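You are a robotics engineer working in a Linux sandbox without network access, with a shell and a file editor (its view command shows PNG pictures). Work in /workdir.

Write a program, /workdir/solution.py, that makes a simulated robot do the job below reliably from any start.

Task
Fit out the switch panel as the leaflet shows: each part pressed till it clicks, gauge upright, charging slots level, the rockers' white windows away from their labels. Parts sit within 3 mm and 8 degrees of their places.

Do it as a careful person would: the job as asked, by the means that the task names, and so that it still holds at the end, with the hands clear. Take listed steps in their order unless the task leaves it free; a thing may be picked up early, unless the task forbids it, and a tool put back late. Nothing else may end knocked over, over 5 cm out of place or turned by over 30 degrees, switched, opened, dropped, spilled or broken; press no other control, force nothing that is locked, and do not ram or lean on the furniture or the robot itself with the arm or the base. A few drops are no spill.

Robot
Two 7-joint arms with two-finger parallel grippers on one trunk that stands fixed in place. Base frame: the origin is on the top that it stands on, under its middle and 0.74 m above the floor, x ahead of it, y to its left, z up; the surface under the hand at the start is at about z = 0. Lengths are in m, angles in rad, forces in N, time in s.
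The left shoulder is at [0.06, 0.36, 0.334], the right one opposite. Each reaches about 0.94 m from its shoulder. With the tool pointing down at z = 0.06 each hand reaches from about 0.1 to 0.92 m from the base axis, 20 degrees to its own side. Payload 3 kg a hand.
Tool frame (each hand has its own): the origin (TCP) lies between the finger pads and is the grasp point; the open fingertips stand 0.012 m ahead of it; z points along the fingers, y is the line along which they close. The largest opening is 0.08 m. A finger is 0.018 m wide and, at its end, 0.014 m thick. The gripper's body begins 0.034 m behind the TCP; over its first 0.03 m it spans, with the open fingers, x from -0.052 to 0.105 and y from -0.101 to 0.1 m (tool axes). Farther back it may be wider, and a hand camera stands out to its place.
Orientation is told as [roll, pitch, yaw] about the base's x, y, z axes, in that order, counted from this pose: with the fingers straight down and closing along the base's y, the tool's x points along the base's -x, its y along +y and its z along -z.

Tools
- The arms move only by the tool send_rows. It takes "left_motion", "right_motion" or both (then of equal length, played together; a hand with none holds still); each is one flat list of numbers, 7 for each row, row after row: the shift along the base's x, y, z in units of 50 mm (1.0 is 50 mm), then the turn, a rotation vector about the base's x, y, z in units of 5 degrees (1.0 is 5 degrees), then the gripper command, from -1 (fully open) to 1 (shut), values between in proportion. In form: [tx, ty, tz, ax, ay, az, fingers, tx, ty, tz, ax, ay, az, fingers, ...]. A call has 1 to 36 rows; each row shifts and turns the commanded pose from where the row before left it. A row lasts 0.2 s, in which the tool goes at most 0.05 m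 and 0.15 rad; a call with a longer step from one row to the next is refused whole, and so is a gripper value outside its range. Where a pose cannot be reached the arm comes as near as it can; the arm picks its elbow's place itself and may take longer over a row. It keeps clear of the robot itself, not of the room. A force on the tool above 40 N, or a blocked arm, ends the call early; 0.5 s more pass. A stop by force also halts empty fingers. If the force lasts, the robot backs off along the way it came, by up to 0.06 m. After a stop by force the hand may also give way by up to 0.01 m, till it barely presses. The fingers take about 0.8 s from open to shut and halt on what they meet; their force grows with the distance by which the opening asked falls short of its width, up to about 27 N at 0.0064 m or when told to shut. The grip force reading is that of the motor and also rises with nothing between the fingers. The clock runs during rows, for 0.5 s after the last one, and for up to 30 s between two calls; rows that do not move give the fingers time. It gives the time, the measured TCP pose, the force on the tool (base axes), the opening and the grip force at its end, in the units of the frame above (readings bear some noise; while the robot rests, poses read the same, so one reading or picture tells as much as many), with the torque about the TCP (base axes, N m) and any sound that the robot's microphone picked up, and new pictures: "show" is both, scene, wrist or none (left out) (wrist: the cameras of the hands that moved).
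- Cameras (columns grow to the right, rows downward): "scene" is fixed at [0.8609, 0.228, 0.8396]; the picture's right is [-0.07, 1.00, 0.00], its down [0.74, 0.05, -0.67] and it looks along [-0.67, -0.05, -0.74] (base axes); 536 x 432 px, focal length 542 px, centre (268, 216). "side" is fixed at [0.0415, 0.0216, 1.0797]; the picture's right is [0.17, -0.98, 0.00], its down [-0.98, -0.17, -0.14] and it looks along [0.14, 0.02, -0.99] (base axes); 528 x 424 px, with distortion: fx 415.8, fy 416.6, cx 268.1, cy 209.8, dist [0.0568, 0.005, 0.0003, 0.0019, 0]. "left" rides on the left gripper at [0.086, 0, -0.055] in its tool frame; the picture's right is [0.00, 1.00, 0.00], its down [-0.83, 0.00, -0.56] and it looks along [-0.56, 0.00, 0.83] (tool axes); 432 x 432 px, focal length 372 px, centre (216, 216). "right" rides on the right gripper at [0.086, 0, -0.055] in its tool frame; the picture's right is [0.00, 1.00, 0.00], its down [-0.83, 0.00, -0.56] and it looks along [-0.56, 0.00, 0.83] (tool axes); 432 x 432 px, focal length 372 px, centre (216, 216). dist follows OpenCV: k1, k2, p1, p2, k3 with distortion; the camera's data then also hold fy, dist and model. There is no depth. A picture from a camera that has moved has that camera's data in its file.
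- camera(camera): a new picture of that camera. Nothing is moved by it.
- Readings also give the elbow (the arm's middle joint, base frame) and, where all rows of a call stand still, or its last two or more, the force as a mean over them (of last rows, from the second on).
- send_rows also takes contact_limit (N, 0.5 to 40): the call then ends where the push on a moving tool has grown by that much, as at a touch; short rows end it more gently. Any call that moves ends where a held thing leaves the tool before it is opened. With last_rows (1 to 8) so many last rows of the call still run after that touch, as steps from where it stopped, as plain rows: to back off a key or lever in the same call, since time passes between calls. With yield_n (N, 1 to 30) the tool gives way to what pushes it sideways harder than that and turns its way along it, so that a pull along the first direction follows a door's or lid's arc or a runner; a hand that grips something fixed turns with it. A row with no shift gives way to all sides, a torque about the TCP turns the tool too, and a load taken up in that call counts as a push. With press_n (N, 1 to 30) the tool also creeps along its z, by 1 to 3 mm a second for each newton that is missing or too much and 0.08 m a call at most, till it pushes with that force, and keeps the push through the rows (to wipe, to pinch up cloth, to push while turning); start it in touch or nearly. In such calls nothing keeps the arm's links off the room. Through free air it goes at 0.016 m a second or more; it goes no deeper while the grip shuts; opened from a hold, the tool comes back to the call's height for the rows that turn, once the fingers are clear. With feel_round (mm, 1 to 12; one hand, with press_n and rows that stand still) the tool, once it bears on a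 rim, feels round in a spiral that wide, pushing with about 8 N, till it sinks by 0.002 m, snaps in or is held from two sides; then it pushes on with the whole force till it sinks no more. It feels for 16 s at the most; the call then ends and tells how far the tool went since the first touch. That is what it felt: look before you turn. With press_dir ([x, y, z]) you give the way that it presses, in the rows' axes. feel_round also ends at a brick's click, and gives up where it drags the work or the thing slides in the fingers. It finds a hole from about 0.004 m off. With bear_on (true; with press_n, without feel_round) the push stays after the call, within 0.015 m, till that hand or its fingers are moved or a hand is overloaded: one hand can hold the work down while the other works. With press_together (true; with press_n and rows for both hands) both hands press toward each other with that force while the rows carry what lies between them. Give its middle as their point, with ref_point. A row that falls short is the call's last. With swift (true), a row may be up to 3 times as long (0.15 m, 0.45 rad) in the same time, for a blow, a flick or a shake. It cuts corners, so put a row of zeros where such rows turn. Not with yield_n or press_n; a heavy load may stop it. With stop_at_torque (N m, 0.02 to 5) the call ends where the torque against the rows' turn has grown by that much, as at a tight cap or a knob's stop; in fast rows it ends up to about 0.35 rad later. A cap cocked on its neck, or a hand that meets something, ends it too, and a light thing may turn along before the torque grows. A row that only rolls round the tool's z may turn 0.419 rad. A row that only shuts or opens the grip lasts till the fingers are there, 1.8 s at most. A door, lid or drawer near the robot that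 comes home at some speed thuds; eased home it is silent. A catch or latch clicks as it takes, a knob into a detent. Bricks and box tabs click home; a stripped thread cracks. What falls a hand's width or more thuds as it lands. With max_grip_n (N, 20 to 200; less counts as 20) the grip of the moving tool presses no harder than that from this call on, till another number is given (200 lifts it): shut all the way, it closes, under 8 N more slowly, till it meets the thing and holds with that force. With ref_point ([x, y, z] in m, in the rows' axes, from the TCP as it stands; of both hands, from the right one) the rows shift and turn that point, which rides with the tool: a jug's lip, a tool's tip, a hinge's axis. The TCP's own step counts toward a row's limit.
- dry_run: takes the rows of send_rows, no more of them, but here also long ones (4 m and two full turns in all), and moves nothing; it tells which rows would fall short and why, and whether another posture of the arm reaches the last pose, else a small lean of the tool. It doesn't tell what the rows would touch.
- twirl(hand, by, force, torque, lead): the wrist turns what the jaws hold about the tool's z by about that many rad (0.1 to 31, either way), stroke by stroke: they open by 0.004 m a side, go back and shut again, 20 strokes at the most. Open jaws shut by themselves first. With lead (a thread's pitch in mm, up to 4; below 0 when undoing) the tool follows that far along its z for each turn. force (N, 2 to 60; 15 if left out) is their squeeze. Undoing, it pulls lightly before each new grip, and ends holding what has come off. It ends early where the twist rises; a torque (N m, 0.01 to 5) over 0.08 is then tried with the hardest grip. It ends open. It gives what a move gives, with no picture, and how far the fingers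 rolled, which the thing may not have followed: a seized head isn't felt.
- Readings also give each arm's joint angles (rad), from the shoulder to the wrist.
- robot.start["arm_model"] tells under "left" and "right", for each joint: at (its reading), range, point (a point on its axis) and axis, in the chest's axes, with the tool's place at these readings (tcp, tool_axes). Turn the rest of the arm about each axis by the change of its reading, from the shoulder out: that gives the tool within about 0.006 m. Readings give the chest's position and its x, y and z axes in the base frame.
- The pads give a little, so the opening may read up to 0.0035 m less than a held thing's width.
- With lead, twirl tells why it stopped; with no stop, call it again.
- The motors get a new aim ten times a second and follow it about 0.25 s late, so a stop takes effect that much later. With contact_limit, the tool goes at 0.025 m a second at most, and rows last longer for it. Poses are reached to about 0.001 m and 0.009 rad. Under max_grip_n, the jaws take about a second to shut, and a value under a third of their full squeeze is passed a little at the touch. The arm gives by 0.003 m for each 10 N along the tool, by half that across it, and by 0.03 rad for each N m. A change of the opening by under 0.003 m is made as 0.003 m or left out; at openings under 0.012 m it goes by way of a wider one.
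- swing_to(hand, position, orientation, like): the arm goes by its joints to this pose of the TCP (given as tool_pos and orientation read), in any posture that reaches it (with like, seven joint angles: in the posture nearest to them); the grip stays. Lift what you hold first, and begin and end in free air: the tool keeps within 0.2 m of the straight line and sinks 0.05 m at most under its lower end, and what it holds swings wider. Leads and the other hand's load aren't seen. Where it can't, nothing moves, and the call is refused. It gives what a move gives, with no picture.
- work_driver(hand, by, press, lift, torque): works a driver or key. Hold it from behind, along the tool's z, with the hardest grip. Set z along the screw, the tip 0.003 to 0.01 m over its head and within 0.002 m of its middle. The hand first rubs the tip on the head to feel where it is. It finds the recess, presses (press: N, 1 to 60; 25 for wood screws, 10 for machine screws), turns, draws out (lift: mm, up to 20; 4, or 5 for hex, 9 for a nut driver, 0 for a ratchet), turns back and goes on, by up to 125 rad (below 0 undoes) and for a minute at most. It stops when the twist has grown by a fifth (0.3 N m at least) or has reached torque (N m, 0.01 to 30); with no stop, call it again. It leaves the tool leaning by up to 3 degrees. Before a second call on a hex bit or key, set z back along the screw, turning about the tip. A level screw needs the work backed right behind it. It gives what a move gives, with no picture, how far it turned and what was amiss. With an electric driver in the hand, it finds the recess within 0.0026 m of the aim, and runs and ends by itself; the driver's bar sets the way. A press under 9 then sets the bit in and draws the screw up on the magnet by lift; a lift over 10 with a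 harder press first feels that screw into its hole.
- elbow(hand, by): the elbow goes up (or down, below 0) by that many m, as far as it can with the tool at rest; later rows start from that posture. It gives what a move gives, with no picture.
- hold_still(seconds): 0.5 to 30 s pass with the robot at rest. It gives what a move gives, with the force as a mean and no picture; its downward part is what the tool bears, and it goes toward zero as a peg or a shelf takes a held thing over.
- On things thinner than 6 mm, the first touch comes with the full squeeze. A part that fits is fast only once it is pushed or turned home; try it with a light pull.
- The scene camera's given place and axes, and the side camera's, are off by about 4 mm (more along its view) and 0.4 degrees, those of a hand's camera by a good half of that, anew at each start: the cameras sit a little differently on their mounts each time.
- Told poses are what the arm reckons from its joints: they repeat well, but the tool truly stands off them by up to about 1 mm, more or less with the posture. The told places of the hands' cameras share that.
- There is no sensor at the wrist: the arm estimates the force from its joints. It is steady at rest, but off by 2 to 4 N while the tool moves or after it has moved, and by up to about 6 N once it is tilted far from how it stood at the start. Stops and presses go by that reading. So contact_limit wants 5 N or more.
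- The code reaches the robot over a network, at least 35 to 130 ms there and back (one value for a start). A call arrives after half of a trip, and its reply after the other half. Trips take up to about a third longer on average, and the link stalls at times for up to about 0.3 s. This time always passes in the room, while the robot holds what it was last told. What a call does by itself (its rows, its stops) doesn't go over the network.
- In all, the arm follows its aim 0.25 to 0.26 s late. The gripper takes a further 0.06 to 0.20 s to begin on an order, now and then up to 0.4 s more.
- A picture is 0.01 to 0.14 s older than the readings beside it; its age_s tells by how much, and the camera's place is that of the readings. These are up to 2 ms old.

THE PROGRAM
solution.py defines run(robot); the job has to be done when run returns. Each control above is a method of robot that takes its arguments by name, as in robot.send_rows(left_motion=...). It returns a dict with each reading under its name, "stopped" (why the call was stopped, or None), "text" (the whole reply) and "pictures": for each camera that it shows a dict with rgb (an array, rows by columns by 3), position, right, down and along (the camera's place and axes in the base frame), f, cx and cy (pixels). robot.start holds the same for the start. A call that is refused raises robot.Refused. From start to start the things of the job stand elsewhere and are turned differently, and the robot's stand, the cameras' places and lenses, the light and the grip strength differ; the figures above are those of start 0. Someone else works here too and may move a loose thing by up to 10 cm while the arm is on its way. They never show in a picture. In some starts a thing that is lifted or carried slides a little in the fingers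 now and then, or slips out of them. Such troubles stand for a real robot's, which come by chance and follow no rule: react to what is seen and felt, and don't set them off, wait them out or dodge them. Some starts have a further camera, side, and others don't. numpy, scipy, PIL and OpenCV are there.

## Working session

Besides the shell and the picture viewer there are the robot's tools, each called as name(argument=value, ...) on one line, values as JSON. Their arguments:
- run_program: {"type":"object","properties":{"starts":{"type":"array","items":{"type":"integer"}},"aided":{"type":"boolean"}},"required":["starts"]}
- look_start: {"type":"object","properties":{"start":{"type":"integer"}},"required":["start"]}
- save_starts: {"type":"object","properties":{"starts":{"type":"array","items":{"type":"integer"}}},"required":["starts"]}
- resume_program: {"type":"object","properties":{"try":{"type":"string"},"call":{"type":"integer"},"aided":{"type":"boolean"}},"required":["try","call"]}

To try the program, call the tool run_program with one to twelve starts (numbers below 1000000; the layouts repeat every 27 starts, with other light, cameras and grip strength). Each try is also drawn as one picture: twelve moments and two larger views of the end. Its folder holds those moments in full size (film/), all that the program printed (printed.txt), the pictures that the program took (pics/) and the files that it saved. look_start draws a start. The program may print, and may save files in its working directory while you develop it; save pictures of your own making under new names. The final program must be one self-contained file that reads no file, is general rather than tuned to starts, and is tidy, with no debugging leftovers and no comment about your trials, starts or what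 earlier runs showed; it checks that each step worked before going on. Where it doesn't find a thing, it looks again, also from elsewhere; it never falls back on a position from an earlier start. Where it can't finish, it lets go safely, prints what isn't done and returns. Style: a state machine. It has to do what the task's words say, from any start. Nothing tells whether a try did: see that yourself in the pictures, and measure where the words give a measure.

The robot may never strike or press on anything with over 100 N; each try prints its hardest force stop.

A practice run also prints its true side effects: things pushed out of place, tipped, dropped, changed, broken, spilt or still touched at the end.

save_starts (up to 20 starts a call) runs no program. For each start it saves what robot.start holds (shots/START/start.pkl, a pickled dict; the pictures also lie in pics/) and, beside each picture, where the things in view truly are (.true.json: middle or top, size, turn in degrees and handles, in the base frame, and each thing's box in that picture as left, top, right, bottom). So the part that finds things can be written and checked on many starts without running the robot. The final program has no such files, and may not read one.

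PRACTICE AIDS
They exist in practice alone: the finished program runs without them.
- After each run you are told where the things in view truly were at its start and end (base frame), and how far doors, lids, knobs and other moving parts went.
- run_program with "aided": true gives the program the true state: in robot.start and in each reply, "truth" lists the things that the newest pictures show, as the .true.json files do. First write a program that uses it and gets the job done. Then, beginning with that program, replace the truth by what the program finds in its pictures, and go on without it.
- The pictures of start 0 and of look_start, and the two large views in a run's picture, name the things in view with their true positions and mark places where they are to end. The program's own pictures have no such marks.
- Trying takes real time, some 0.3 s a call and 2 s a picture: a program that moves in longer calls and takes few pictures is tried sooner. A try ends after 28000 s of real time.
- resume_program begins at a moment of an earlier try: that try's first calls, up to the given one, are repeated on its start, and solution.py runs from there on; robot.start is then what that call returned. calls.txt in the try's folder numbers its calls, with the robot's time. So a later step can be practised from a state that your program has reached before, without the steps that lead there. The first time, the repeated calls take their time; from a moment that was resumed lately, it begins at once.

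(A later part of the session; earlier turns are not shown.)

```bash
cd /workdir; cat src/k_job.py
```

```text
# =========================================================================== the state machine

# Where the left hand's camera stands in a survey, and what it looks at; the right hand mirrors this.
SURVEY = [((0.66, 0.62, 0.50), (0.33, 0.66, 0)), ((0.70, 0.36, 0.50), (0.33, 0.38, 0)), ((0.70, 0.10, 0.50), (0.33, 0.12, 0)),
          ((0.45, 0.14, 0.50), (0.33, 0.14, 0)), ((0.32, -0.02, 0.47), (0.25, 0.34, 0)), ((0.14, 0.10, 0.50), (0.36, 0.12, 0)),
          ((0.32, 0.36, 0.47), (0.22, 0.00, 0)), ((0.20, 0.42, 0.50), (0.38, 0.42, 0)), ((0.34, 0.28, 0.47), (0.27, 0.62, 0)),
          ((0.36, 0.68, 0.47), (0.27, 0.40, 0)), ((0.20, 0.70, 0.50), (0.30, 0.70, 0))]
MOST_SETBACKS = 12  # for one part
OVER_SEAT = 5 * MM  # how far over its seat a part is aligned
GOOD_MATCH = 0.45


class Job:
    """Each state is a method that gives the next state. A setback leads to the state `recover`."""

    def __init__(self, robot):
        self.link, self.bench = Link(robot), Bench()
        self.arms = [Arm(self.link, side) for side in ("left", "right")]
        self.arms[0].other, self.arms[1].other = self.arms[::-1]
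        self.part = self.bench.parts[0]
        self.move = self.offer_way = None  # what is planned
        self.trouble, self.snags = None, []
        self.surveys = self.setbacks = self.setbacks_in_hand = self.misses = self.taps = self.clicks = 0
        self.faults = []

    def run(self):
        state = self.raise_hands
        while state:
            try:
                state = state()
            except Setback as trouble:
                self.trouble, state = trouble, self.recover

    # ------------------------------------------------------------------------------- helpers

    @property
    def holder(self):
        return next((arm for arm in self.arms if arm.part), None)

    def planner(self):
        return Planner(self.bench, self.arms, self.part, self.snags)

    def park(self):
        relief = self.bench.relief()
        arms = sorted(self.arms, key=lambda arm: -arm.pose[1, 3] * arm.outward)
        with contextlib.suppress(Setback):
            arms[0].park(relief)
        for arm in arms[::-1]:
            arm.park(relief)

    def enter(self, arm, way):
        """Send one arm along a way, with the other one standing aside."""
        relief = self.bench.relief()
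        try:
            arm.other.travel(way.other_q, relief)
        except Refusal:
            arm.park(relief)
            arm.other.travel(way.other_q, relief)
        arm.enter(way, relief)

    def look_from(self, arm, eye, target):
        """A view of the target from the eye, or None if the arm cannot get there."""
        relief = self.bench.relief()
        way = viewpoint(arm, eye, target, relief)
        with contextlib.suppress(Setback):
            if way:
                arm.travel(way.postures[0], relief)
                return arm.view()

    def see_seat(self, view, T):
        """The pose of the part's seat as a close view shows it, with the part at T; brings the panel's pose up to date."""
        bench, seat = self.bench, self.bench.panel @ self.part.seat
        hidden = view.screen([(self.part.shape.solids, T)] + [(part.shape.solids, bench.panel @ part.seat) for part in bench.seated])
        seen, match = fit(PANEL, bench.panel, [(view, hidden)], seat, [3 * MM, 3 * MM, 1.5 * MM, 0.006, 0.006, 0.02])
        if match < GOOD_MATCH:
            raise Missing("the panel is not where it was")
        seen = seen @ self.part.seat
        bench.panel = shift(*seen[:2, 3], seat[2, 3]) @ turn("z", heading(seen)) @ inverse(self.part.seat)
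        return seen

    def see_held(self, holder, *views):
        """The pose of a held part as close views from either hand show it; brings its hold up to date."""
        hands = [(hand_solids(round(arm.opening / MM)), arm.pose) for arm in self.arms]
        sights = [(view, view.screen([hand for arm, hand in zip(self.arms, hands) if arm.camera is not view.camera])) for view in views]
        look = functools.partial(fit, self.part.shape, holder.pose @ holder.hold, sights, holder.pose)
        T, match = look([3.5 * MM, 1.2 * MM, 3.5 * MM, 0.02, 0.1, 0.02])
        if match < 0.7:  # it may have slid a long way in the fingers
            T, match = max((T, match), look([5 * MM, 1.2 * MM, 5 * MM, 0.02, 0.4, 0.02]), key=lambda found: found[1])
        if match < GOOD_MATCH or not has_its_colour(self.part, T, views):
            raise Setback(f"the {self.part.name} cannot be made out in the {holder.side} hand")
        T = turned_by_marks(self.part, T, views)
        holder.hold = inverse(holder.pose) @ T
        return T

    def nearest_turn(self, seat, T):
        """The seat, turned in the permitted way that is nearest to the part's pose T."""
        if len(self.part.turns) > 4:
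            return seat @ turn("z", heading(inverse(seat) @ T))
        return min(seat @ turn("z", np.array(self.part.turns) * DEG), key=lambda turned: gap(turned, T)[1])

    # -------------------------------------------------------------------------------- states

    def raise_hands(self):
        for arm in self.arms:
            arm.move(shift(z=max(0, 0.38 - arm.pose[2, 3])) @ arm.pose)
        return self.survey

    def survey(self):
        """Look at the whole bench from many sides, and closely round the place where a part was missed."""
        self.move, views = None, []
        self.park()
        random, place = np.random.default_rng(self.surveys), self.part.last_place
        ring = [] if place is None else carry(shift(*place[:2]) @ turn("z", np.arange(8) * 45 * DEG + self.surveys), np.array([[0.22, 0, 0.4], [0, 0, 0]]))
        for arm in self.arms:
            stations = np.array(SURVEY) * [1, arm.outward, 1] + random.uniform(-1, 1, (len(SURVEY), 2, 3)) * [[min(self.surveys, 2) * 0.025], [0]]
            own = list(filter(None, (self.look_from(arm, *station) for station in stations)))
            if not own:
                raise Missing(f"the {arm.side} hand got no view of the bench")
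            arm.camera.learn_bench(own)
            close = [self.look_from(arm, *station) for station in ring]
            ring = [station for station, view in zip(ring, close) if not view]
            views += own + list(filter(None, close))
            arm.park(self.bench.relief())
        self.surveys += 1
        self.bench.study(views, [arm.part for arm in self.arms])
        return self.choose

    def choose(self):
        """Plan how to pick the next part of the leaflet."""
        self.move, self.setbacks_in_hand = None, 0
        if self.holder:
            return self.decide
        part = next((part for part in self.bench.parts if not part.seated), None)
        if part is None:
            return self.finish
        if part is not self.part:
            self.part, self.setbacks, self.snags = part, 0, []
        if part.pose is None:
            raise Missing(f"the {part.name} is not in sight")
        planner = self.planner()
        self.move = planner.pick(part.pose) or planner.rough_pick(part.pose)
        if not self.move:
            self.bench.doubt(part)
            raise Missing(f"there is no room to pick the {part.name}")
        return self.approach

    def approach(self):
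        self.move.arm.set_fingers(self.move.opening)
        self.enter(self.move.arm, self.move.way)
        return self.inspect

    def inspect(self):
        """Measure the part from just above it, and fit the planned move to it."""
        part, view = self.part, self.move.arm.view()
        middle = carry(part.pose, part.shape.middle)
        sigmas = [4 * MM, 4 * MM, 0.3 * MM, 0.005, 0.005, 0.08]
        T, match = fit(part.shape, part.pose, [(view, view.screen(self.bench.near(middle, part)))], shift(*middle), sigmas)
        if match < GOOD_MATCH or not has_its_colour(part, T, [view]):
            self.bench.doubt(part)
            self.move = None
            raise Missing(f"the {part.name} is not where it was")
        part.pose = turned_by_marks(part, T, [view])
        planner = self.planner()
        self.move = (planner.rough_pick if self.move.grasp.kind == "rough" else planner.pick)(part.pose, like=self.move)
        if not self.move:
            raise Refusal(f"the {part.name} has to be picked another way")
        return self.pick

    def pick(self):
        arm, part = self.move.arm, self.part
        gate, hover, tool = self.move.way.path
        arm.set_fingers(self.move.opening)
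        arm.way_out = [hover, gate]
        arm.move(hover, between(hover, tool, 0.3))
        arm.move(tool, contact_limit=10)
        arm.take(part, part.pose, self.move.grasp)
        part.pose = None
        arm.leave()
        return self.decide

    def decide(self):
        """Plan what to do with the held part: seat it, hand it over or else lay it down to be picked anew."""
        arm, planner = self.holder, self.planner()
        self.move = None
        if self.setbacks_in_hand < 3:
            self.move = planner.seating(arm, arm.grasp, arm.hold)
            if self.move:
                return self.carry_to_seat
            meeting = arm.grasp.kind == "body" and planner.meeting(arm, arm.grasp, arm.hold)
            if meeting:
                self.offer_way, self.move = meeting.offer, meeting.take
                return self.hold_out
        return self.lay_down

    def hold_out(self):
        taker = self.move.arm
        self.enter(taker.other, self.offer_way)
        taker.set_fingers(self.move.opening)
        taker.enter(self.move.way, self.bench.relief())
        return self.hand_over

    def hand_over(self):
        """Both cameras measure the part twice while the taker comes to take its head; then the giver lets go."""
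        taker, giver = self.move.arm, self.move.arm.other
        T = self.see_held(giver, giver.view(), taker.view())
        grasp = self.planner().retake(giver, T, self.move)
        if not grasp:
            raise Setback(f"the {self.part.name} has to be handed over another way")
        taker.set_fingers(min(grasp.width + 14 * MM, WIDEST))
        taker.move(T @ grasp.tool @ shift(z=-0.035))
        T = self.see_held(giver, giver.view(), taker.view())
        taker.way_out.insert(0, T @ grasp.tool @ shift(z=-0.035))
        taker.move(taker.way_out[0], T @ grasp.tool, contact_limit=10)
        taker.take(self.part, T, grasp)
        giver.let_go(16 * MM)
        giver.leave()
        taker.leave()
        self.setbacks_in_hand = 0
        return self.decide

    def lay_down(self):
        arm, part = self.holder, self.part
        self.move = self.planner().laying(arm, arm.grasp, arm.hold)
        if not self.move:
            raise Missing(f"there is no room to lay the {part.name} down")
        self.enter(arm, self.move.way)
        arm.move(shift(z=0.02) @ self.move.tool)
        arm.push(shift(z=0.5 * MM) @ self.move.tool, contact_limit=7)
        laid = self.move.tool @ arm.hold
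        arm.let_go(self.move.opening - arm.grasp.width)
        views = []
        for rise in 0.07, 0.12:
            arm.move(shift(z=rise) @ self.move.tool)
            views.append(arm.view())
        arm.way_out = arm.way_out[-1:]
        arm.leave()
        self.bench.find_again(part, laid[:3, 3] * [1, 1, 0], views)
        return self.choose if self.setbacks <= MOST_SETBACKS else self.finish

    def carry_to_seat(self):
        self.enter(self.move.arm, self.move.way)
        self.misses = self.taps = 0
        return self.sight

    def sight(self):
        """From well above, measure how the part is held and where its seat is, and fit the planned move to that."""
        arm, view = self.move.arm, self.move.arm.view()
        T = self.see_held(arm, view)
        seat = self.see_seat(view, T)
        move = self.planner().seating(arm, arm.grasp, arm.hold, like=self.move)
        if not (move and self.part.marks_read):
            raise Setback(f"the {self.part.name} cannot be seated as it is held")
        self.move, arm.way_out = move, move.way.path[-2::-1]
        goal = self.nearest_turn(seat, move.tool @ arm.hold) @ shift(z=self.part.depth + OVER_SEAT) @ inverse(T) @ arm.aim
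        arm.move(shift(z=0.025) @ goal, shift(z=0.01) @ goal)
        arm.move(goal, contact_limit=10)
        return self.align

    def align(self):
        """Bring the part's tip just over its seat, measuring both in the same pictures."""
        arm = self.move.arm
        for _ in range(4):
            view = arm.view()
            T = self.see_held(arm, view)
            goal = self.nearest_turn(self.see_seat(view, T), T) @ shift(z=self.part.depth + OVER_SEAT)
            tip = shift(z=-self.part.depth if self.part.name != "knob" else 0)
            error = step_of(inverse(goal @ tip) @ T @ tip)
            if np.hypot(*error[:2]) < 0.6 * MM and abs(error[2]) < 2 * MM and np.linalg.norm(error[3:]) < 1.2 * DEG:
                break
            goal = goal @ inverse(T) @ arm.aim
            arm.move(shift(z=8 * MM) @ goal, shift(z=4 * MM) @ goal, goal)
        return self.lower

    def lower(self):
        arm = self.move.arm
        self.clicks, over, home = self.link.clicks, arm.aim, arm.pose[2, 3] - self.part.depth - OVER_SEAT
        for _ in range(4):
            height = arm.pose[2, 3]
            arm.push(shift(z=2.5 * MM - self.part.depth - OVER_SEAT) @ over, contact_limit=8)
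            if arm.pose[2, 3] - home < 6 * MM:
                return self.press
            if height - arm.pose[2, 3] < 2 * MM:
                break
        arm.push(over)
        self.misses += 1
        if self.misses > 2:
            raise Setback(f"the {self.part.name} does not go into its seat")
        return self.align

    def press(self):
        arm = self.move.arm
        arm.press(self.clicks, 27)
        self.part.pose = arm.pose @ arm.hold
        arm.let_go(self.move.opening - arm.grasp.width)
        arm.move(shift(z=0.05) @ arm.aim)
        return self.check

    def check(self):
        """See that the part sits as it should. One that has not clicked is pressed with the fingertips or picked anew."""
        arm, part, view = self.move.arm, self.part, self.move.arm.view()
        clicked = self.link.clicks > self.clicks
        try:
            seat = self.see_seat(view, part.pose)
        finally:
            part.seated = clicked
        T, match = fit(part.shape, self.nearest_turn(seat, part.pose), [(view, view.screen())], seat, [0.7 * MM, 0.7 * MM, 2 * MM, 0.02, 0.02, 0.02])
        T = turned_by_marks(part, T, [view])
        distance, angle = gap(self.nearest_turn(seat, T), T)
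        print(f"{part.name}: {'clicked' if clicked else 'no click'}, {distance / MM:.1f} mm and {angle / DEG:.1f} degrees from its place")
        if clicked:
            if match > GOOD_MATCH and (distance > 3 * MM or angle > 8 * DEG):
                self.faults.append(f"the {part.name} does not sit true")
            arm.leave()
            return self.choose
        part.pose = self.bench.panel @ part.seat @ inverse(seat) @ T
        if self.taps < 2 and distance < 5 * MM and angle < 6 * DEG:
            return self.tap
        raise Setback(f"the {part.name} has not clicked")

    def tap(self):
        """Press on the part's top with the shut fingers."""
        arm, over = self.move.arm, self.move.arm.aim
        self.taps += 1
        arm.set_fingers(0)
        top = carry(self.part.pose, np.array([0, 0, self.part.shape.corners[:, 2].max()]))
        tips = carry(arm.aim, np.array([[-8 * MM, 0, TIP], [0, 0, TIP + MM], [8 * MM, 0, TIP]]))
        touch = shift(*(top - tips[tips[:, 2].argmin()])) @ arm.aim
        arm.move(shift(z=0.015) @ touch)
        arm.push(shift(z=-4 * MM) @ touch, contact_limit=6)
        arm.press(self.clicks, 45, 2.2 * MM * self.taps)
        arm.move(over)
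        arm.set_fingers(self.move.opening)
        return self.check

    def recover(self):
        """Get both arms into free air, and go on from what is known then."""
        print(f"Setback: {self.trouble}.")
        self.setbacks += self.trouble.burden
        self.setbacks_in_hand += self.trouble.burden
        if self.move:
            self.snags.append((self.move.tool, self.trouble.aversion))
            self.move = None
        if self.setbacks > MOST_SETBACKS + 3:
            return self.report
        for arm in sorted(self.arms, key=lambda arm: bool(arm.part)):
            arm.leave()
        if self.setbacks > MOST_SETBACKS:
            return self.lay_down if self.holder else self.finish
        if isinstance(self.trouble, Missing) or self.bench.panel is None:
            return self.survey
        return self.decide if self.holder else self.choose

    def finish(self):
        self.park()
        return self.report

    def report(self):
        faults = self.faults + [f"the {part.name} is not fitted" for part in self.bench.parts if not part.seated]
        print("Not done: " + "; ".join(faults) + "." if faults else "All parts are fitted and have clicked.")


def run(robot):
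    Job(robot).run()
```

```bash
cd /workdir; cat src/j_plan.py
```

```text
# ==================================================================================== planning

RISE = 0.06  # how far over its goal a hand stops for a look
HAND_OVER_COST = 6
MIDDLE = np.array([0.34, 0, 0])  # both arms work well about this place


@dataclass
class Move:
    """An arm's way to a pose at which it takes or leaves a part, and its opening on the way."""
    arm: Arm
    grasp: Grasp
    way: Way
    opening: float
    cost: float

    @property
    def tool(self):
        return self.way.path[-1]

    def resembles(self, arm, tool):
        return arm is self.arm and np.all(np.less(gap(self.tool, tool), (0.02, 25 * DEG)))


@dataclass
class Meeting:
    """A hand-over: the giver's way to hold the part out, and the taker's move."""
    offer: Way
    take: Move
    cost: float


def cheapest(options, work_out, tries=80):
    """The cheapest result of working out options (least cost, ...), tried in the order of their least costs."""
    best = None
    for option in sorted(options, key=lambda option: option[0]):
        if best and (option[0] > best.cost - 0.5 or tries <= 0):
            break
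        result = work_out(*option)
        tries -= 1
        if result and (not best or result.cost < best.cost):
            best = result
    return best


def hands_gap(tool, opening, other_tool, other_opening):
    return hand_gap(carry(inverse(other_tool) @ tool, np.vstack(hand_points(round(opening / MM)))), other_opening)


class Planner:
    """Plans for one part, on the bench as it is known now. Snags are the tool poses of failed moves, with their aversions."""

    def __init__(self, bench, arms, part, snags):
        self.bench, self.arms, self.part, self.snags = bench, arms, part, snags
        self.relief = bench.relief(without=part)
        self.seatings, self.meetings = {}, {}

    def snag_cost(self, tools):
        """What tool poses cost for resembling those at which something went wrong."""
        nearness = [aversion * np.exp(-(((tools - T) * [2, 2, 2, 30]) ** 2).sum((-1, -2))) for T, aversion in self.snags]
        return sum(nearness, np.zeros(tools.shape[:-2]))

    def way_down(self, arm, tool, opening, load, rise):
        """A way that ends by going straight down to the tool pose from so high over it, or None."""
        hover = shift(z=rise) @ tool
        outward, inward = (unit(v * [1, 1, 0]) for v in (hover[:3, 3] - arm.chain.shoulder, MIDDLE - hover[:3, 3]))
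        for aside in 0 * outward, 0.1 * outward, 0.12 * inward, 0.1 * outward + 0.12 * inward:
            gate = shift(*aside) @ hover
            gate = shift(z=max(0.03, 0.02 - self.relief.spare(gate, opening, TRANSIT, load)[0])) @ gate
            if self.relief.spare(along([gate, hover], 0.01)[0], opening, TIGHT, load).min() > 0:
                way = find_way(arm, [gate, hover, tool], self.relief, arm.other.stance(tool[:3, 3]))
                if way:
                    return way

    def openings(self, tool, width):
        """The openings with which the fingers fit round a width at a tool pose, with their costs; the best first."""
        for room, play, cost in (EASY, 16 * MM, 0), (EASY, 10 * MM, 1), (TIGHT, 16 * MM, 2.5), (TIGHT, 8 * MM, 3.5):
            if self.relief.spare(tool, width + play, room)[0] > 0:
                yield width + play, cost

    def seating(self, arm, grasp, hold, like=None):
        """The move that puts the held part into its seat, or None. It can be asked to be like an earlier move."""
        def work_out(cost, tool, opening):
            key = arm, *np.round(tool[:3].ravel() + 1e-6, 3)
            if key not in self.seatings:
                self.seatings[key] = self.way_down(arm, tool, opening, carry(hold, self.part.shape.cloud[::3]), self.part.depth + 0.035)
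            way = self.seatings[key]
            return way and Move(arm, grasp, way, opening, cost + way.cost)

        options = []
        for angle in self.part.turns if grasp.kind == "head" else ():
            tool = self.bench.panel @ self.part.seat @ turn("z", angle * DEG) @ inverse(hold)
            fits = next(self.openings(shift(z=3 * MM) @ tool, grasp.width), None)
            if fits and (not like or like.resembles(arm, tool)):
                options.append((fits[1] / 2 + self.snag_cost(tool), tool, fits[0]))
        return cheapest(options, work_out)

    def takings(self, giver, hold, width):
        """The head grasps that the giver's hand leaves room for, with their least costs."""
        giving = inverse(hold)
        for grasp in self.part.grasps:
            if grasp.kind == "head":
                room = hands_gap(giving, width, grasp.tool, grasp.width + 14 * MM)
                camera_behind_giver = max(0, -grasp.tool[:3, 0] @ giving[:3, 2])
                if room > 3 * MM:
                    yield grasp.cost + 3 * camera_behind_giver + 3 * ramp(room, 15 * MM, 3 * MM), grasp

    def offers(self, giver, hold):
        """Poses in which to hold the part out, its head towards the taker and both hands leaning alike."""
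        x, y, z = -inverse(hold)[:3, 2]
        for ahead, across, bearing, lean in itertools.product((0, 0.07, -0.06), (0, -0.08, 0.08), (0, -30, 30, -55, 55), (0, -15, 15)):
            T = (shift(*MIDDLE) @ shift(ahead, across) @ turn("z", (bearing - 90 * giver.outward) * DEG) @ turn("y", np.arccos(z) / 2 + lean * DEG)
                 @ turn("z", np.pi - np.arctan2(y, x)))
            yield 8 * (abs(ahead) + abs(across)) + abs(bearing) / 50 + abs(lean) / 20, T

    def meeting(self, giver, grasp, hold):
        """The hand-over after which the other hand can seat the part, or None."""
        taker, load = giver.other, carry(hold, self.part.shape.cloud[::3])
        seatings = functools.lru_cache(None)(lambda head: self.seating(taker, head, inverse(head.tool)))
        takings = list(self.takings(giver, hold, grasp.width))

        def take(T, offer, cost, head):
            path = [T @ head.tool @ shift(z=-back) for back in (0.16, RISE, 0)]
            opening = min(head.width + 14 * MM, WIDEST)
            if seatings(head) and self.relief.spare(path, opening, EASY).min() > 0.02:
                way = find_way(taker, path, self.relief, offer.postures[-1], hands_meet=True)
                return way and Move(taker, head, way, opening, cost + way.cost + seatings(head).cost + self.snag_cost(path[-1]))

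        def meet(cost, T):
            height = max(0.2, 0.03 - self.relief.spare(T @ inverse(hold), grasp.width, TRANSIT, load)[0])
            T = shift(z=height) @ T
            offer = find_way(giver, [T @ inverse(hold) @ shift(z=-back) for back in (0.1, 0, 0)], self.relief, taker.parked)
            move = offer and cheapest(takings, functools.partial(take, T, offer), 8)
            return move and Meeting(offer, move, cost + offer.cost + move.cost)

        if any(seatings(head) for _, head in sorted(takings, key=lambda taking: taking[0])):
            least = min(cost for cost, _ in takings)
            return cheapest([(least + cost, T) for cost, T in self.offers(giver, hold)], meet, 6)

    def retake(self, giver, T, like):
        """The head grasp for the part as it is seen held out at T, nearly by the planned move; or None."""
        options = [(gap(like.tool, T @ grasp.tool)[1], grasp) for _, grasp in self.takings(giver, giver.hold, giver.grasp.width)]
        for angle, grasp in sorted(options, key=lambda option: option[0]):
            if like.resembles(like.arm, T @ grasp.tool) and self.seating(like.arm, grasp, inverse(grasp.tool)):
                return grasp

    def sequel_cost(self, arm, grasp):
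        """What it costs to get the part from this grasp into its seat; None if that cannot be done."""
        hold = inverse(grasp.tool)
        if grasp.kind == "head":
            seating = self.seating(arm, grasp, hold)
            return seating and seating.cost
        key = (arm, *np.round(np.r_[grasp.tool[2], grasp.width] + 1e-6, 3)) if self.part.round and not self.part.marks else (arm, grasp)
        if key not in self.meetings:
            self.meetings[key] = self.meeting(arm, grasp, hold)
        return self.meetings[key] and self.meetings[key].cost

    def reach_for(self, T, grasp, like):
        """The moves, one for each arm that can, which put the open fingers round the part resting at T."""
        tool, cloud = T @ grasp.tool, carry(inverse(grasp.tool), self.part.shape.cloud[::2])
        passing = (cloud - np.arange(0, 0.035, 0.005)[:, None, None] * tool[2, :3]).reshape(-1, 3)
        fits = []
        for opening, cost in self.openings(tool, grasp.width):
            room = hand_gap(passing, opening)
            fits += [(cost + 5 * ramp(room, 3 * MM, 1.5 * MM), opening)] if room > 1.5 * MM else []
            if room > 3 * MM:
                break
        just_over = carry(T, self.part.shape.corners)[:, 2].max() - tool[2, 3] + 0.024
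        for arm in self.arms if fits else ():
            cost, opening = min(fits)
            for rise, extra in ((RISE, 0), (just_over, 3)) if not like or like.resembles(arm, tool) else ():
                way = self.way_down(arm, tool, opening, cloud, rise)
                if way:
                    yield Move(arm, grasp, way, opening, grasp.cost + cost + extra + way.cost)
                    break

    def hopeful(self, tools, like):
        """Which tool poses pass a quick test of the hand against the bench and the robot's fixed parts."""
        chain = self.arms[0].chain
        fixed, hand = np.vstack([POST] + [arm.chain.foot for arm in self.arms]), chain.ball_links == 8
        body = carry(np.float32(tools), np.float32(hand_points(0)[0][::13]))
        keep = np.flatnonzero((body[..., 2] > self.relief.widened(TIGHT[2])[cells(body)]).all(1) & (tools[:, 2, 2] < -0.45))
        keep = keep[ball_gap(carry(tools[keep], chain.ball_centres[hand]), chain.ball_radii[hand], fixed[:, :3], fixed[:, 3]) > BODY_GAP]
        return [index for index in keep if not like or like.resembles(like.arm, tools[index])]

    def pick(self, T, like=None, tries=16):
        """The move that picks the part at T so that it can be seated, or None."""
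        def work_out(least, grasp):
            moves = [(move, self.sequel_cost(move.arm, grasp)) for move in self.reach_for(T, grasp, like)]
            moves = [replace(move, cost=move.cost + least - grasp.cost + sequel) for move, sequel in moves if sequel is not None]
            return min(moves, key=lambda move: move.cost, default=None)

        tools = T @ np.array([grasp.tool for grasp in self.part.grasps])
        rolls = abs(tools[:, 2, 1])
        costs = [grasp.cost + HAND_OVER_COST * (grasp.kind == "body") for grasp in self.part.grasps] + 6 * rolls + self.snag_cost(tools)
        return cheapest([(costs[index], self.part.grasps[index]) for index in self.hopeful(tools, like) if rolls[index] < 0.3], work_out, tries)

    def rough_pick(self, T, like=None):
        """A move that gets hold of the part at T somehow, to shift it on the bench; or None.

        Tool poses are drawn at random. Where none works, more are drawn round those that came the nearest.
        """
        def work_out(least, index):
            grasp = self.part.rough_grasp(inverse(T) @ tools[index])
            if grasp:
                lacks[index] = max(0, -self.relief.spare(T @ grasp.tool, grasp.width + 8 * MM, TIGHT)[0])
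            moves = self.reach_for(T, grasp, like) if lacks[index] == 0 else ()
            return min((replace(move, cost=move.cost + least) for move in moves), key=lambda move: move.cost, default=None)

        middle, top = carry(T, self.part.shape.middle), carry(T, self.part.shape.corners)[:, 2].max()
        random = np.random.default_rng(0)
        draws = np.column_stack([random.uniform(-1, 1, 20000), random.triangular(-1.2, 0, 1.2, (20000, 4))])
        for _ in range(6):
            yaw, pitch, roll, aside, rise = draws.T
            pitch, roll = np.where(pitch < 0, 35, 60) * DEG * pitch, 25 * DEG * roll
            tools = turn("z", np.pi * yaw) @ turn("y", pitch) @ turn("x", roll) @ DOWN
            tools[:, :3, 3] = middle + 10 * MM * aside[:, None] * tools[:, :3, 0]
            tools[:, 2, 3] += 0.7 * (top - middle[2]) + 10 * MM * rise
            costs = abs(pitch) / (25 * DEG) + abs(roll) / (7 * DEG) + 2 * abs(aside) + abs(rise) + self.snag_cost(tools)
            lacks = np.ones(len(tools))
            hopeful = np.array(self.hopeful(tools, like), int)
            hopeful = np.r_[hopeful[np.argsort(costs[hopeful])][:200], random.permutation(hopeful)[:200]]
            move = cheapest([(costs[index], index) for index in set(hopeful)], work_out, 60)
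            if move or not len(hopeful):
                return move
            nearest = hopeful[np.argsort(lacks[hopeful] + random.uniform(0, 5 * MM, len(hopeful)))[:40]]
            draws = draws[random.choice(nearest, 8000)] + random.normal(size=(8000, 5)) * [0.04, 0.15, 0.2, 0.25, 0.25]

    def free_spots(self):
        """Bare places on the bench, those with much room and near the middle first."""
        room, airy = (ndimage.distance_transform_edt(self.relief.widened(1) < height) * CELL for height in (3 * MM, 50 * MM))
        places = cell_points()
        merit = np.minimum(room, 0.055) + 0.4 * np.minimum(airy, 0.12) - 0.12 * np.linalg.norm((places - MIDDLE) * [1.5, 1, 0], axis=2)
        for centre, radius in ROBOT_FEET:
            merit -= 0.5 * np.maximum(radius + 0.1 - np.linalg.norm(places[..., :2] - centre, axis=2), 0)
        peaks = (merit == widen(merit, 12)) & (room > self.part.shape.radius + 4 * MM) & (places[..., 0] > 0.12)
        return places[peaks][np.argsort(-merit[peaks])[:8]]

    def laying(self, arm, grasp, hold):
        """The move that lays the held part down, if possible where it can be picked for seating; or None."""
        def awkwardness(rest):
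            tool = rest @ inverse(hold)
            lowest = carry(tool, np.vstack(hand_points(round(grasp.width / MM) + 8)))[:, 2].min()
            return (lowest < 0.5 * MM, np.arccos(-tool[2, 2]) - 40 * DEG * (rest[2, 2] > 0.99))

        spins = turn("z", np.arange(0, 360, 5 if self.part.round else 90) * DEG)
        rests = np.concatenate([rest @ spins[::1 if self.part.body[1] == self.part.body[-1] else 2] for rest in self.part.rests])
        rest, load = min(rests, key=awkwardness), carry(hold, self.part.shape.cloud[::3])
        moves = []
        for rank, spot in enumerate(self.free_spots()):
            for T in shift(*spot) @ turn("z", np.arange(0, 360, 30) * DEG) @ rest:
                tool = T @ inverse(hold)
                fits = next(self.openings(shift(z=2 * MM) @ tool, grasp.width), None)
                way = fits and self.way_down(arm, tool, fits[0], load, RISE)
                if way:
                    sequel = self.pick(T, tries=0)
                    cost = rank + fits[1] + way.cost + self.snag_cost(tool) + (sequel.cost if sequel else 100)
                    moves.append(Move(arm, grasp, way, fits[0], cost))
            if any(move.cost < 16 + 2 * rank for move in moves):
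                break
        return min(moves, key=lambda move: move.cost, default=None)
```

```bash
cd /workdir; cat src/a_head.py src/b2_parts.py src/e_motion.py
```

```text
"""Fit out the switch panel with two arms.

A state machine (class Job, at the end) surveys the bench with the hand cameras and then takes the
parts in the leaflet's order. A standing part is picked by its head. A lying one is picked by its
body and handed to the other hand, which takes its head. The part and its hole are measured in one
picture, and the part is lowered, pressed till it clicks and checked.

Poses are 4 x 4 matrices in the base frame. Lengths are in m, angles in rad, forces in N.
"""
import contextlib
import functools
import itertools
from dataclasses import dataclass, replace

import cv2
import numpy as np
from scipy import ndimage
from scipy.optimize import linear_sum_assignment
from scipy.spatial.transform import Rotation

MM = 0.001
DEG = np.pi / 180


class Setback(Exception):
    """A step did not work; the state machine decides how to go on."""
    burden = 1.0  # how much of the patience for a part it uses up
    aversion = 4.0  # what later plans pay for trying the same move again


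class Refusal(Setback):
    """A move cannot be made as it was planned, and was not begun."""
    burden, aversion = 0.25, 15.0


class Missing(Setback):
    """A thing is not where it was thought to be; the bench has to be surveyed again."""


# ======================================================================================= poses

def shift(x=0.0, y=0.0, z=0.0):
    T = np.eye(4)
    T[:3, 3] = x, y, z
    return T


def turn(axis, angle):
    """Turn about the axis 'x', 'y' or 'z'; an array of angles gives an array of poses."""
    i, j = {"x": (1, 2), "y": (2, 0), "z": (0, 1)}[axis]
    T = np.broadcast_to(np.eye(4), np.shape(angle) + (4, 4)).copy()
    T[..., i, i] = T[..., j, j] = np.cos(angle)
    T[..., j, i] = np.sin(angle)
    T[..., i, j] = -np.sin(angle)
    return T


def pose(position, axes):
    T = shift(*position)
    T[:3, :3] = axes
    return T


def nudge(step):
    """The pose of a small step: three shifts, then a rotation vector."""
    return pose(step[:3], Rotation.from_rotvec(step[3:6]).as_matrix())


def step_of(T):
    return np.concatenate([T[:3, 3], Rotation.from_matrix(T[:3, :3]).as_rotvec()])


def inverse(T):
    return np.linalg.inv(T)


def carry(T, points):
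    return points @ np.swapaxes(T[..., :3, :3], -1, -2) + (T[..., None, :3, 3] if T.ndim > 2 else T[:3, 3])


def gap(A, B):
    """Distance and angle between two poses."""
    step = step_of(inverse(A) @ B)
    return np.linalg.norm(step[:3]), np.linalg.norm(step[3:])


def between(A, B, share):
    spin = Rotation.from_matrix(B[:3, :3] @ A[:3, :3].T).as_rotvec()
    return pose(A[:3, 3] + share * (B[:3, 3] - A[:3, 3]), Rotation.from_rotvec(share * spin).as_matrix() @ A[:3, :3])


def unit(v):
    return v / (np.linalg.norm(v, axis=-1, keepdims=True) + 1e-12)


def wrap(angle):
    return (angle + np.pi) % (2 * np.pi) - np.pi


def heading(T):
    return np.arctan2(T[1, 0], T[0, 0])


DOWN = turn("y", np.pi)  # the tool's axes at roll = pitch = yaw = 0


# ==================================================================================== the hand

CAMERA_MOUNT = shift(0.086, 0, -0.055) @ turn("y", -34.25 * DEG) @ turn("z", 90 * DEG)
TIP = 12 * MM  # how far the fingertips stand ahead of the tool's origin
WIDEST = 80 * MM


class Fingertips:
    """The clean edges of the fully opened black fingertips, in the tool frame. They tell how the camera sits."""
    LINES = MM * np.array([[(9, 41.75, 9), (9, 48.1, 9.05)], [(-9, 41.25, -5.7), (-9, 48.1, -5.9)], [(9, 49.25, 7.4), (9, 49.45, -4.9)],
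                           [(7, 47.6, -6.9), (-7, 47.5, -6.9)], [(-9, 40.4, -5.9), (-9, 40.15, 0)]])

    def outline(self, eye):
        starts, ends = np.vstack([self.LINES, self.LINES * [1, -1, 1]]).transpose(1, 0, 2)
        return np.linspace(starts, ends, 8).reshape(-1, 3), np.tile(unit(ends - starts), (8, 1))


def hand_boxes(opening):
    """Low and high corners of the hand's boxes in the tool frame; the last four are the fingers."""
    half = opening / 2 / MM
    boxes = [[(-32, -102, -126), (32, 102, -34)], [(-52, -25, -75), (-30, 25, -34)],
             [(65, -22, -85), (108, 22, -34)], [(30, -22, -126), (80, 22, -60)]]
    for wide, thick, back, front in [(10.5, 27, -34, -8), (9, 15, -8, 12)]:
        boxes += [[(-wide, half, back), (wide, half + thick, front)], [(-wide, -half - thick, back), (wide, -half, front)]]
    return MM * np.array(boxes)


@functools.lru_cache(None)
def hand_points(opening_mm):
    """Points on the hand's body and on its fingers, in the tool frame."""
    clouds = []
    for (low, high), spacing in zip(hand_boxes(opening_mm * MM), [10 * MM] * 4 + [5 * MM] * 4):
        grid = np.stack(np.meshgrid(*[np.linspace(a, b, 2 + int((b - a) / spacing)) for a, b in zip(low, high)]), -1).reshape(-1, 3)
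        clouds.append(grid[((grid == low) | (grid == high)).any(1)])
    return np.vstack(clouds[:4]), np.vstack(clouds[4:])


@functools.lru_cache(None)
def hand_solids(opening_mm):
    return [Solid(None, [(z, *(high - low)[:2] / 2) for z in (low[2], high[2])], (low + high)[:2] / 2)
            for low, high in hand_boxes(opening_mm * MM) / MM]


def hand_gap(points, opening):
    """The least distance of points, given in the tool frame, from the hand."""
    low, high = hand_boxes(opening).transpose(1, 0, 2)[:, :, None]
    return np.linalg.norm(np.maximum(np.maximum(low - points, points - high), 0), axis=2).min()


# ======================================================================== the panel and its parts

HUES = {"red": 0, "blue": 121, "teal": 178, "green": -144, "yellow": -78, "wood": -53}  # in degrees, of the tints
PAINTS = ["black", "grey", "white", *HUES]
PANEL_TOP = 51 * MM
ROCKER_COLOURS = ["red", "green", "blue", "yellow"]
ROCKER_COLUMNS = [-84, -28, 28, 84]
ROCKER_ROW, LABEL_ROW, ROUND_ROW = -28, -63, 36

# The panel's frame: origin in the middle of its top, x along it, y from the labels to the round holes.
PANEL = Shape(
    Solid("wood", [(-51, 130, 75), (0, 130, 75)]),
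    Solid("black", [(0.05, 24.1)], (-86, ROUND_ROW)), Solid("black", [(0.05, 14.1)], (-15, ROUND_ROW)),
    Solid("black", [(0.05, 12.6)], (40, ROUND_ROW)), Solid("black", [(0.05, 12.1, 12.1)], (96, ROUND_ROW)),
    *[Solid("black", [(0.05, 10.6, 18.6)], (x, ROCKER_ROW)) for x in ROCKER_COLUMNS],
    *[Solid(None, [(0.05, 21.75, 7.2)], (x, LABEL_ROW)) for x in ROCKER_COLUMNS], spacing=2.5 * MM)


@dataclass(eq=False)
class Grasp:
    tool: np.ndarray  # the tool's pose in the part's frame
    width: float
    kind: str  # "head": fit for seating the part, "body": for handing it over, "rough": only for shifting it on the bench
    cost: float


@dataclass(eq=False)
class Part:
    """A part's frame has z along its axis and its origin on the face that comes to rest on the seat."""
    name: str
    paint: str  # the paint by which it is spotted
    shape: Shape
    head: tuple  # where it is held for seating, in mm: the fingertips' height, then radius or half x and half y
    body: tuple  # where else it is held: the lower end's height, then the same
    seat: np.ndarray = None  # its place in the panel's frame
    turns: tuple = (0,)  # the turns in degrees about its axis by which it may be seated
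    depth: float = None  # how far it travels into its seat
    marks: tuple = None  # what tells its turn: 1 for light or -1 for dark marks, the face's height and strokes, in mm
    pose: np.ndarray = None  # where it rests; None while it is held or lost
    last_place: np.ndarray = None  # where it was when it got lost
    marks_read: bool = False
    seated: bool = False

    @property
    def round(self):
        return len(self.body) == 2

    def rests(self):
        """The poses in which it can lie on the bench, but for place and heading."""
        tilts = np.arange(0, 360, 0.5) * DEG
        rests = []
        for roll in (0,) if self.body[1] == self.body[-1] else (0, 90 * DEG):
            poses = turn("y", tilts) @ turn("z", roll) @ shift(*-self.shape.cloud.mean(0))
            heights = -carry(poses, self.shape.corners)[..., 2].min(1)
            steady = np.flatnonzero(heights == ndimage.minimum_filter1d(heights, 61, mode="wrap"))
            for index in steady[tilts[steady] <= np.pi]:
                if roll == 0 or 0 < tilts[index] < np.pi:
                    rests.append(shift(z=heights[index]) @ poses[index])
        return rests

    def grasps(self):
        """The proper ways to hold it: by the head from above, and across the body."""
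        grasps = []
        for roll in range(0, 360, 10 if self.round else 90):
            about = turn("z", roll * DEG)
            head_width, body_width = (2 * MM * (zone[1] if roll % 180 else zone[-1]) for zone in (self.head, self.body))
            for pitch in np.array([0, -9, 9, -18, 18, -27, 27]) * DEG:
                height = self.head[0] * MM + TIP * np.cos(pitch) + 9 * MM * abs(np.sin(pitch))
                grasps.append(Grasp(about @ shift(z=height) @ turn("y", pitch) @ DOWN, head_width, "head", 5 * abs(pitch) + 20 * head_width))
            for pitch, flip in itertools.product(np.array([82, 70, 94, 106, 118, 130, 160, 180]) * DEG, (0, np.pi)):
                tool = about @ shift(z=(self.body[0] + 7.5) * MM) @ turn("y", pitch) @ shift(z=(8 if self.round else 10) * MM)
                grasps.append(Grasp(tool @ DOWN @ turn("z", flip), body_width, "body", 1.5 * abs(pitch - 85 * DEG)))
        return [grasp for grasp in grasps if hand_gap(carry(inverse(grasp.tool), self.shape.cloud), grasp.width + 3 * MM) > 0.3 * MM]

    def rough_grasp(self, tool):
        """The grasp that the fingers get if they shut at about this pose, or None if they would glance off."""
        x, y, z = carry(inverse(tool), self.shape.cloud).T
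        sure, possible = ((abs(x) < 8.5 * MM + more) & (z < TIP - 1.5 * MM + more) for more in (-2 * MM, 2 * MM))
        if sure.sum() > 20 and z.min() > -28 * MM:
            low, high = y[possible].min(), y[possible].max()
            slope = max(y[sure].min() - low, high - y[sure].max()) / (4 * MM)
            if slope < 0.55 and high - low < WIDEST - 10 * MM:
                return Grasp(tool @ shift(y=(low + high) / 2), high - low, "rough", 5 * slope + 3 * ramp(TIP - z[sure].min(), 9 * MM, 4 * MM))


def stem(paint, length, *half):
    """The piece of a part that goes through the panel."""
    return Solid(paint, [(-length, *np.subtract(half, 2)), (2 - length, *half), (0, *half)])


def leaflet_parts():
    """The parts in the leaflet's order. The rockers get their seats when the labels have been read."""
    any_turn = tuple(range(0, 360, 15))
    ticks = [21 * np.array([np.cos(angle), np.sin(angle)] * 2) for angle in np.linspace(-45, 225, 21) * DEG]
    needle, figures = (2, 2, -14, -14), [(-2, 9, -2, 14), (2, 9, 2, 14), (7.5, -9, 7.5, -5), (12, -9, 12, -5), (-8, -13, 8, -13)]
    parts = [
        Part("gauge", "white", Shape(stem("black", 28, 24), Solid("grey", [(0, 28), (9, 28), (11, 26.3)]), Solid("white", [(11.05, 24.4)])),
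             (3, 28), (-28, 24), shift(-86 * MM, ROUND_ROW * MM), depth=28 * MM, marks=(-1, 11, [needle, *ticks, *figures])),
        Part("charging outlet", "teal", Shape(stem("black", 30, 14), Solid("teal", [(0, 18), (9.4, 18), (11.3, 16.5)])),
             (3, 18), (-30, 14), shift(-15 * MM, ROUND_ROW * MM), (0, 180), 30 * MM, (1, 11.3, [(-6, y, 6, y) for y in (-4.7, 4.7)])),
        Part("power outlet", "white", Shape(stem("grey", 30.3, 12.6), Solid("white", [(0, 16.6), (10.1, 16.6), (11.2, 15.5)]), Solid(None, [(11.25, 10.5)])),
             (3, 16.6), (-30.3, 12.6), shift(40 * MM, ROUND_ROW * MM), any_turn, 30.3 * MM),
        Part("dimmer", "black", Shape(stem("black", 22.4, 12.1, 12.1), Solid("grey", [(0, 17, 17), (8.7, 17, 17)]), Solid("grey", [(8.7, 2.9), (21.5, 2.9)])),
             (2.7, 17, 17), (-22.4, 12.1, 12.1), shift(96 * MM, ROUND_ROW * MM), (0, 90, 180, 270), 22.4 * MM),
        Part("knob", "black", Shape(Solid("black", [(0, 12.9), (17.9, 12.9), (20, 11.3)])),
             (7, 12.9), (-8, 12.9), shift(96 * MM, ROUND_ROW * MM, 9.5 * MM), any_turn, 12 * MM)]
    for colour in ROCKER_COLOURS:
        shape = Shape(stem("black", 26.7, 10.55, 18.7), Solid("black", [(0, 12.9, 22), (3.6, 12.9, 22)]),
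                      Solid(colour, [(3.6, 9.7, 18.3), (13.2, 9.7, 18.3), (14.2, 8.7, 17.3)]))
        parts.append(Part(colour + " rocker", colour, shape, (6, 9.7, 18.3), (-26.7, 10.55, 18.7), depth=26.7 * MM,
                          marks=(1, 14.2, [(-5, y, 5, y) for y in (9, 11, 13)])))
    return parts


# ====================================================================================== motion

SIDEWAYS_GIVE = 0.15 * MM  # by how much the arm gives for each newton across the tool


class Link:
    """The robot's controls, with its latest readings and the clicks that it has heard."""

    def __init__(self, robot):
        self.robot, self.readings, self.clicks = robot, dict(robot.start), 0

    def call(self, control, **arguments):
        try:
            reply = getattr(self.robot, control)(**arguments)
        except self.robot.Refused as refusal:
            raise Refusal(f"{control} was refused: {refusal}") from None
        self.readings.update(reply)
        self.clicks += any(sound in str(reply.get("heard")) for sound in ("snap", "click"))
        return reply


class Arm:
    """One arm: its readings, its commanded pose (aim), what it holds, and its elementary moves."""

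    def __init__(self, link, side):
        self.link, self.side, self.camera = link, side, Camera()
        chest = pose(link.readings["chest position"], np.transpose(link.readings["chest axes"]))
        self.chain = Chain(link.readings["arm_model"][side], chest)
        self.aim, self.grip = self.pose, -1.0
        self.part = self.hold = self.grasp = None  # the held part, its pose in the tool frame and how it was taken
        self.way_out = []  # the poses through which it gets back into free air
        self.other = None
        self.outward = np.sign(self.chain.shoulder[1])
        self.parked = np.array([1.2 * self.outward * self.chain.signs[0], -0.45, 0, 2.1, 0, 1.45, -0.8])

    def reading(self, name):
        return np.array(self.link.readings[f"{self.side}_{name}"])

    @property
    def pose(self):
        return pose(self.reading("tool_pos"), Rotation.from_euler("xyz", self.reading("orientation")).as_matrix() @ DOWN[:3, :3])

    @property
    def q(self):
        return self.reading("joint angles")

    @property
    def opening(self):
        return float(self.reading("width"))

    @property
    def load(self):
        """Points of the held part in the tool frame."""
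        return carry(self.hold, self.part.shape.cloud[::3]) if self.part else np.zeros((0, 3))

    def balls(self, hand=True):
        """The arm and its load as rows of centre and radius."""
        load = [(*carry(self.pose @ self.hold, self.part.shape.middle), self.part.shape.radius)] if self.part else []
        return np.vstack([self.chain.body(self.q, hand), *load])

    def call(self, control, **arguments):
        """Use a control that moves; tells why it stopped, if it did. Notices when the held part is gone."""
        stopped = self.link.call(control, **arguments)["stopped"]
        if self.part and self.opening < 0.4 * self.grasp.width:
            part, self.part, self.aim = self.part, None, self.pose
            part.last_place = self.pose[:3, 3]
            raise Missing(f"the {part.name} slipped out of the {self.side} hand")
        return stopped

    def rows(self, goals, pace):
        rows, start = [], self.aim
        for goal in goals:
            move = np.concatenate([goal[:3, 3] - start[:3, 3], Rotation.from_matrix(goal[:3, :3] @ start[:3, :3].T).as_rotvec()])
            count = int(np.ceil(max(np.linalg.norm(move[:3]) / pace, np.linalg.norm(move[3:]) / min(0.14, 8 * pace), 0.5)))
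            rows += [[*(move[:3] / count / 0.05), *(move[3:] / count / (5 * DEG)), self.grip]] * count
            start = goal
        return rows

    def send(self, rows, **options):
        """Play rows; tells why they were stopped, if they were."""
        for first in range(0, len(rows), 36):
            motion = np.ravel(rows[first:first + 36]).tolist()
            stopped = self.call("send_rows", **{self.side + "_motion": motion}, **options)
            if stopped:
                return stopped

    def push(self, *goals, pace=0.025, rest=0, **options):
        """Command straight lines through the goals, whatever the tool meets; tells why it stopped, if it did."""
        stopped = self.send(self.rows(goals, pace) + [[0] * 6 + [self.grip]] * rest, **options)
        self.aim = self.pose if stopped else goals[-1]
        return stopped

    def move(self, *goals, **options):
        """Go through free air along straight lines."""
        stopped = self.push(*goals, **options)
        distance, angle = gap(self.pose, goals[-1])
        if stopped or distance > 4 * MM or angle > 2 * DEG:
            self.aim = self.pose
            raise Setback(f"the {self.side} arm did not arrive: {stopped or 'it fell short'}")

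    def rehearse(self, *goals):
        """Have the robot check that it can follow straight lines through the goals."""
        text = self.link.call("dry_run", **{self.side + "_motion": np.ravel(self.rows(goals, 0.03)[:36]).tolist()})["text"]
        if "fall short" in text:
            raise Refusal(f"the {self.side} arm cannot follow the planned way")

    def swing(self, q, splits=2):
        """Go to a nearby posture by the joints; if the robot finds no way, in shorter swings or else in straight lines."""
        goal = self.chain.tool(q)
        orientation = Rotation.from_matrix(goal[:3, :3] @ DOWN[:3, :3]).as_euler("xyz")
        try:
            stopped = self.call("swing_to", hand=self.side, position=goal[:3, 3].tolist(), orientation=orientation.tolist(), like=q.tolist())
        except Refusal:
            if not splits:
                return self.move(self.chain.tool((self.q + q) / 2), goal)
            self.swing((self.q + q) / 2, splits - 1)
            return self.swing(q, splits - 1)
        self.aim = goal
        if stopped or gap(self.pose, goal)[0] > 10 * MM:
            self.aim = self.pose
            raise Setback(f"the {self.side} arm did not finish its swing: {stopped or 'it fell short'}")

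    def set_fingers(self, opening):
        self.grip = float(np.clip(1 - 2 * opening / WIDEST, -1, 1))
        self.push(self.aim, rest=1)

    def take(self, part, T, grasp):
        """Shut the fingers on the part at T; where they find another width than its own, open them again."""
        opening = self.opening
        self.set_fingers(0)
        if not -(0.45 * grasp.width if grasp.kind == "rough" else 4 * MM) < self.opening - grasp.width < 1.5 * MM:
            found = self.opening
            self.set_fingers(opening)
            raise Setback(f"the {self.side} fingers found {found / MM:.0f} mm, not the {part.name}")
        hold = inverse(self.pose) @ T
        self.part, self.grasp, self.hold = part, grasp, shift(y=-hold[1, 3]) @ hold

    def let_go(self, room):
        self.part = None
        self.set_fingers(self.opening + room)

    def travel(self, q, relief):
        if np.any(np.greater(gap(self.pose, self.chain.tool(q)), (5 * MM, 2 * DEG))) or abs(self.q - q).max() > 0.3:
            for posture in find_route(self, q, relief):
                self.swing(posture)

    def park(self, relief):
        self.travel(self.parked, relief)

    def stance(self, place):
        """The posture that leaves the other hand room at a place: close by, upright with the shoulder's narrow side to it."""
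        x, y, _ = place - self.chain.shoulder
        bearing = (np.arctan2(y * self.outward, x) + 45 * DEG) % np.pi - 45 * DEG
        return self.parked if np.hypot(x, y) > 0.24 else np.array([bearing * self.outward * self.chain.signs[0], -0.35, 0, 1.1, 0, 1.45, -0.8])

    def enter(self, way, relief):
        """Go to the way's gate and on to its last pose but one."""
        self.travel(way.postures[0], relief)
        self.rehearse(*way.path)
        self.way_out = way.path[-2::-1]
        self.move(*way.path[:-1])

    def leave(self):
        """Go back into free air."""
        stopped = self.way_out and self.push(*self.way_out)
        if stopped:
            raise Setback(f"the {self.side} arm was stopped on its way out: {stopped}")
        self.way_out = []

    def press(self, clicks, most, step=2.2 * MM):
        """Push straight down, harder step by step, until more than so many clicks have been heard; then ease off."""
        at_rest = self.reading("contact_force")
        for _ in range(14):
            force = self.reading("contact_force") - at_rest
            if self.link.clicks > clicks or force[2] > most or self.push(shift(*force[:2] * SIDEWAYS_GIVE, -step) @ self.aim):
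                break
        self.push(self.pose)

    def view(self):
        picture = self.link.call("camera", camera=self.side)["pictures"][self.side]
        return View(picture, self.camera, self.opening, np.vstack([self.balls(hand=False), self.other.balls()]))
```

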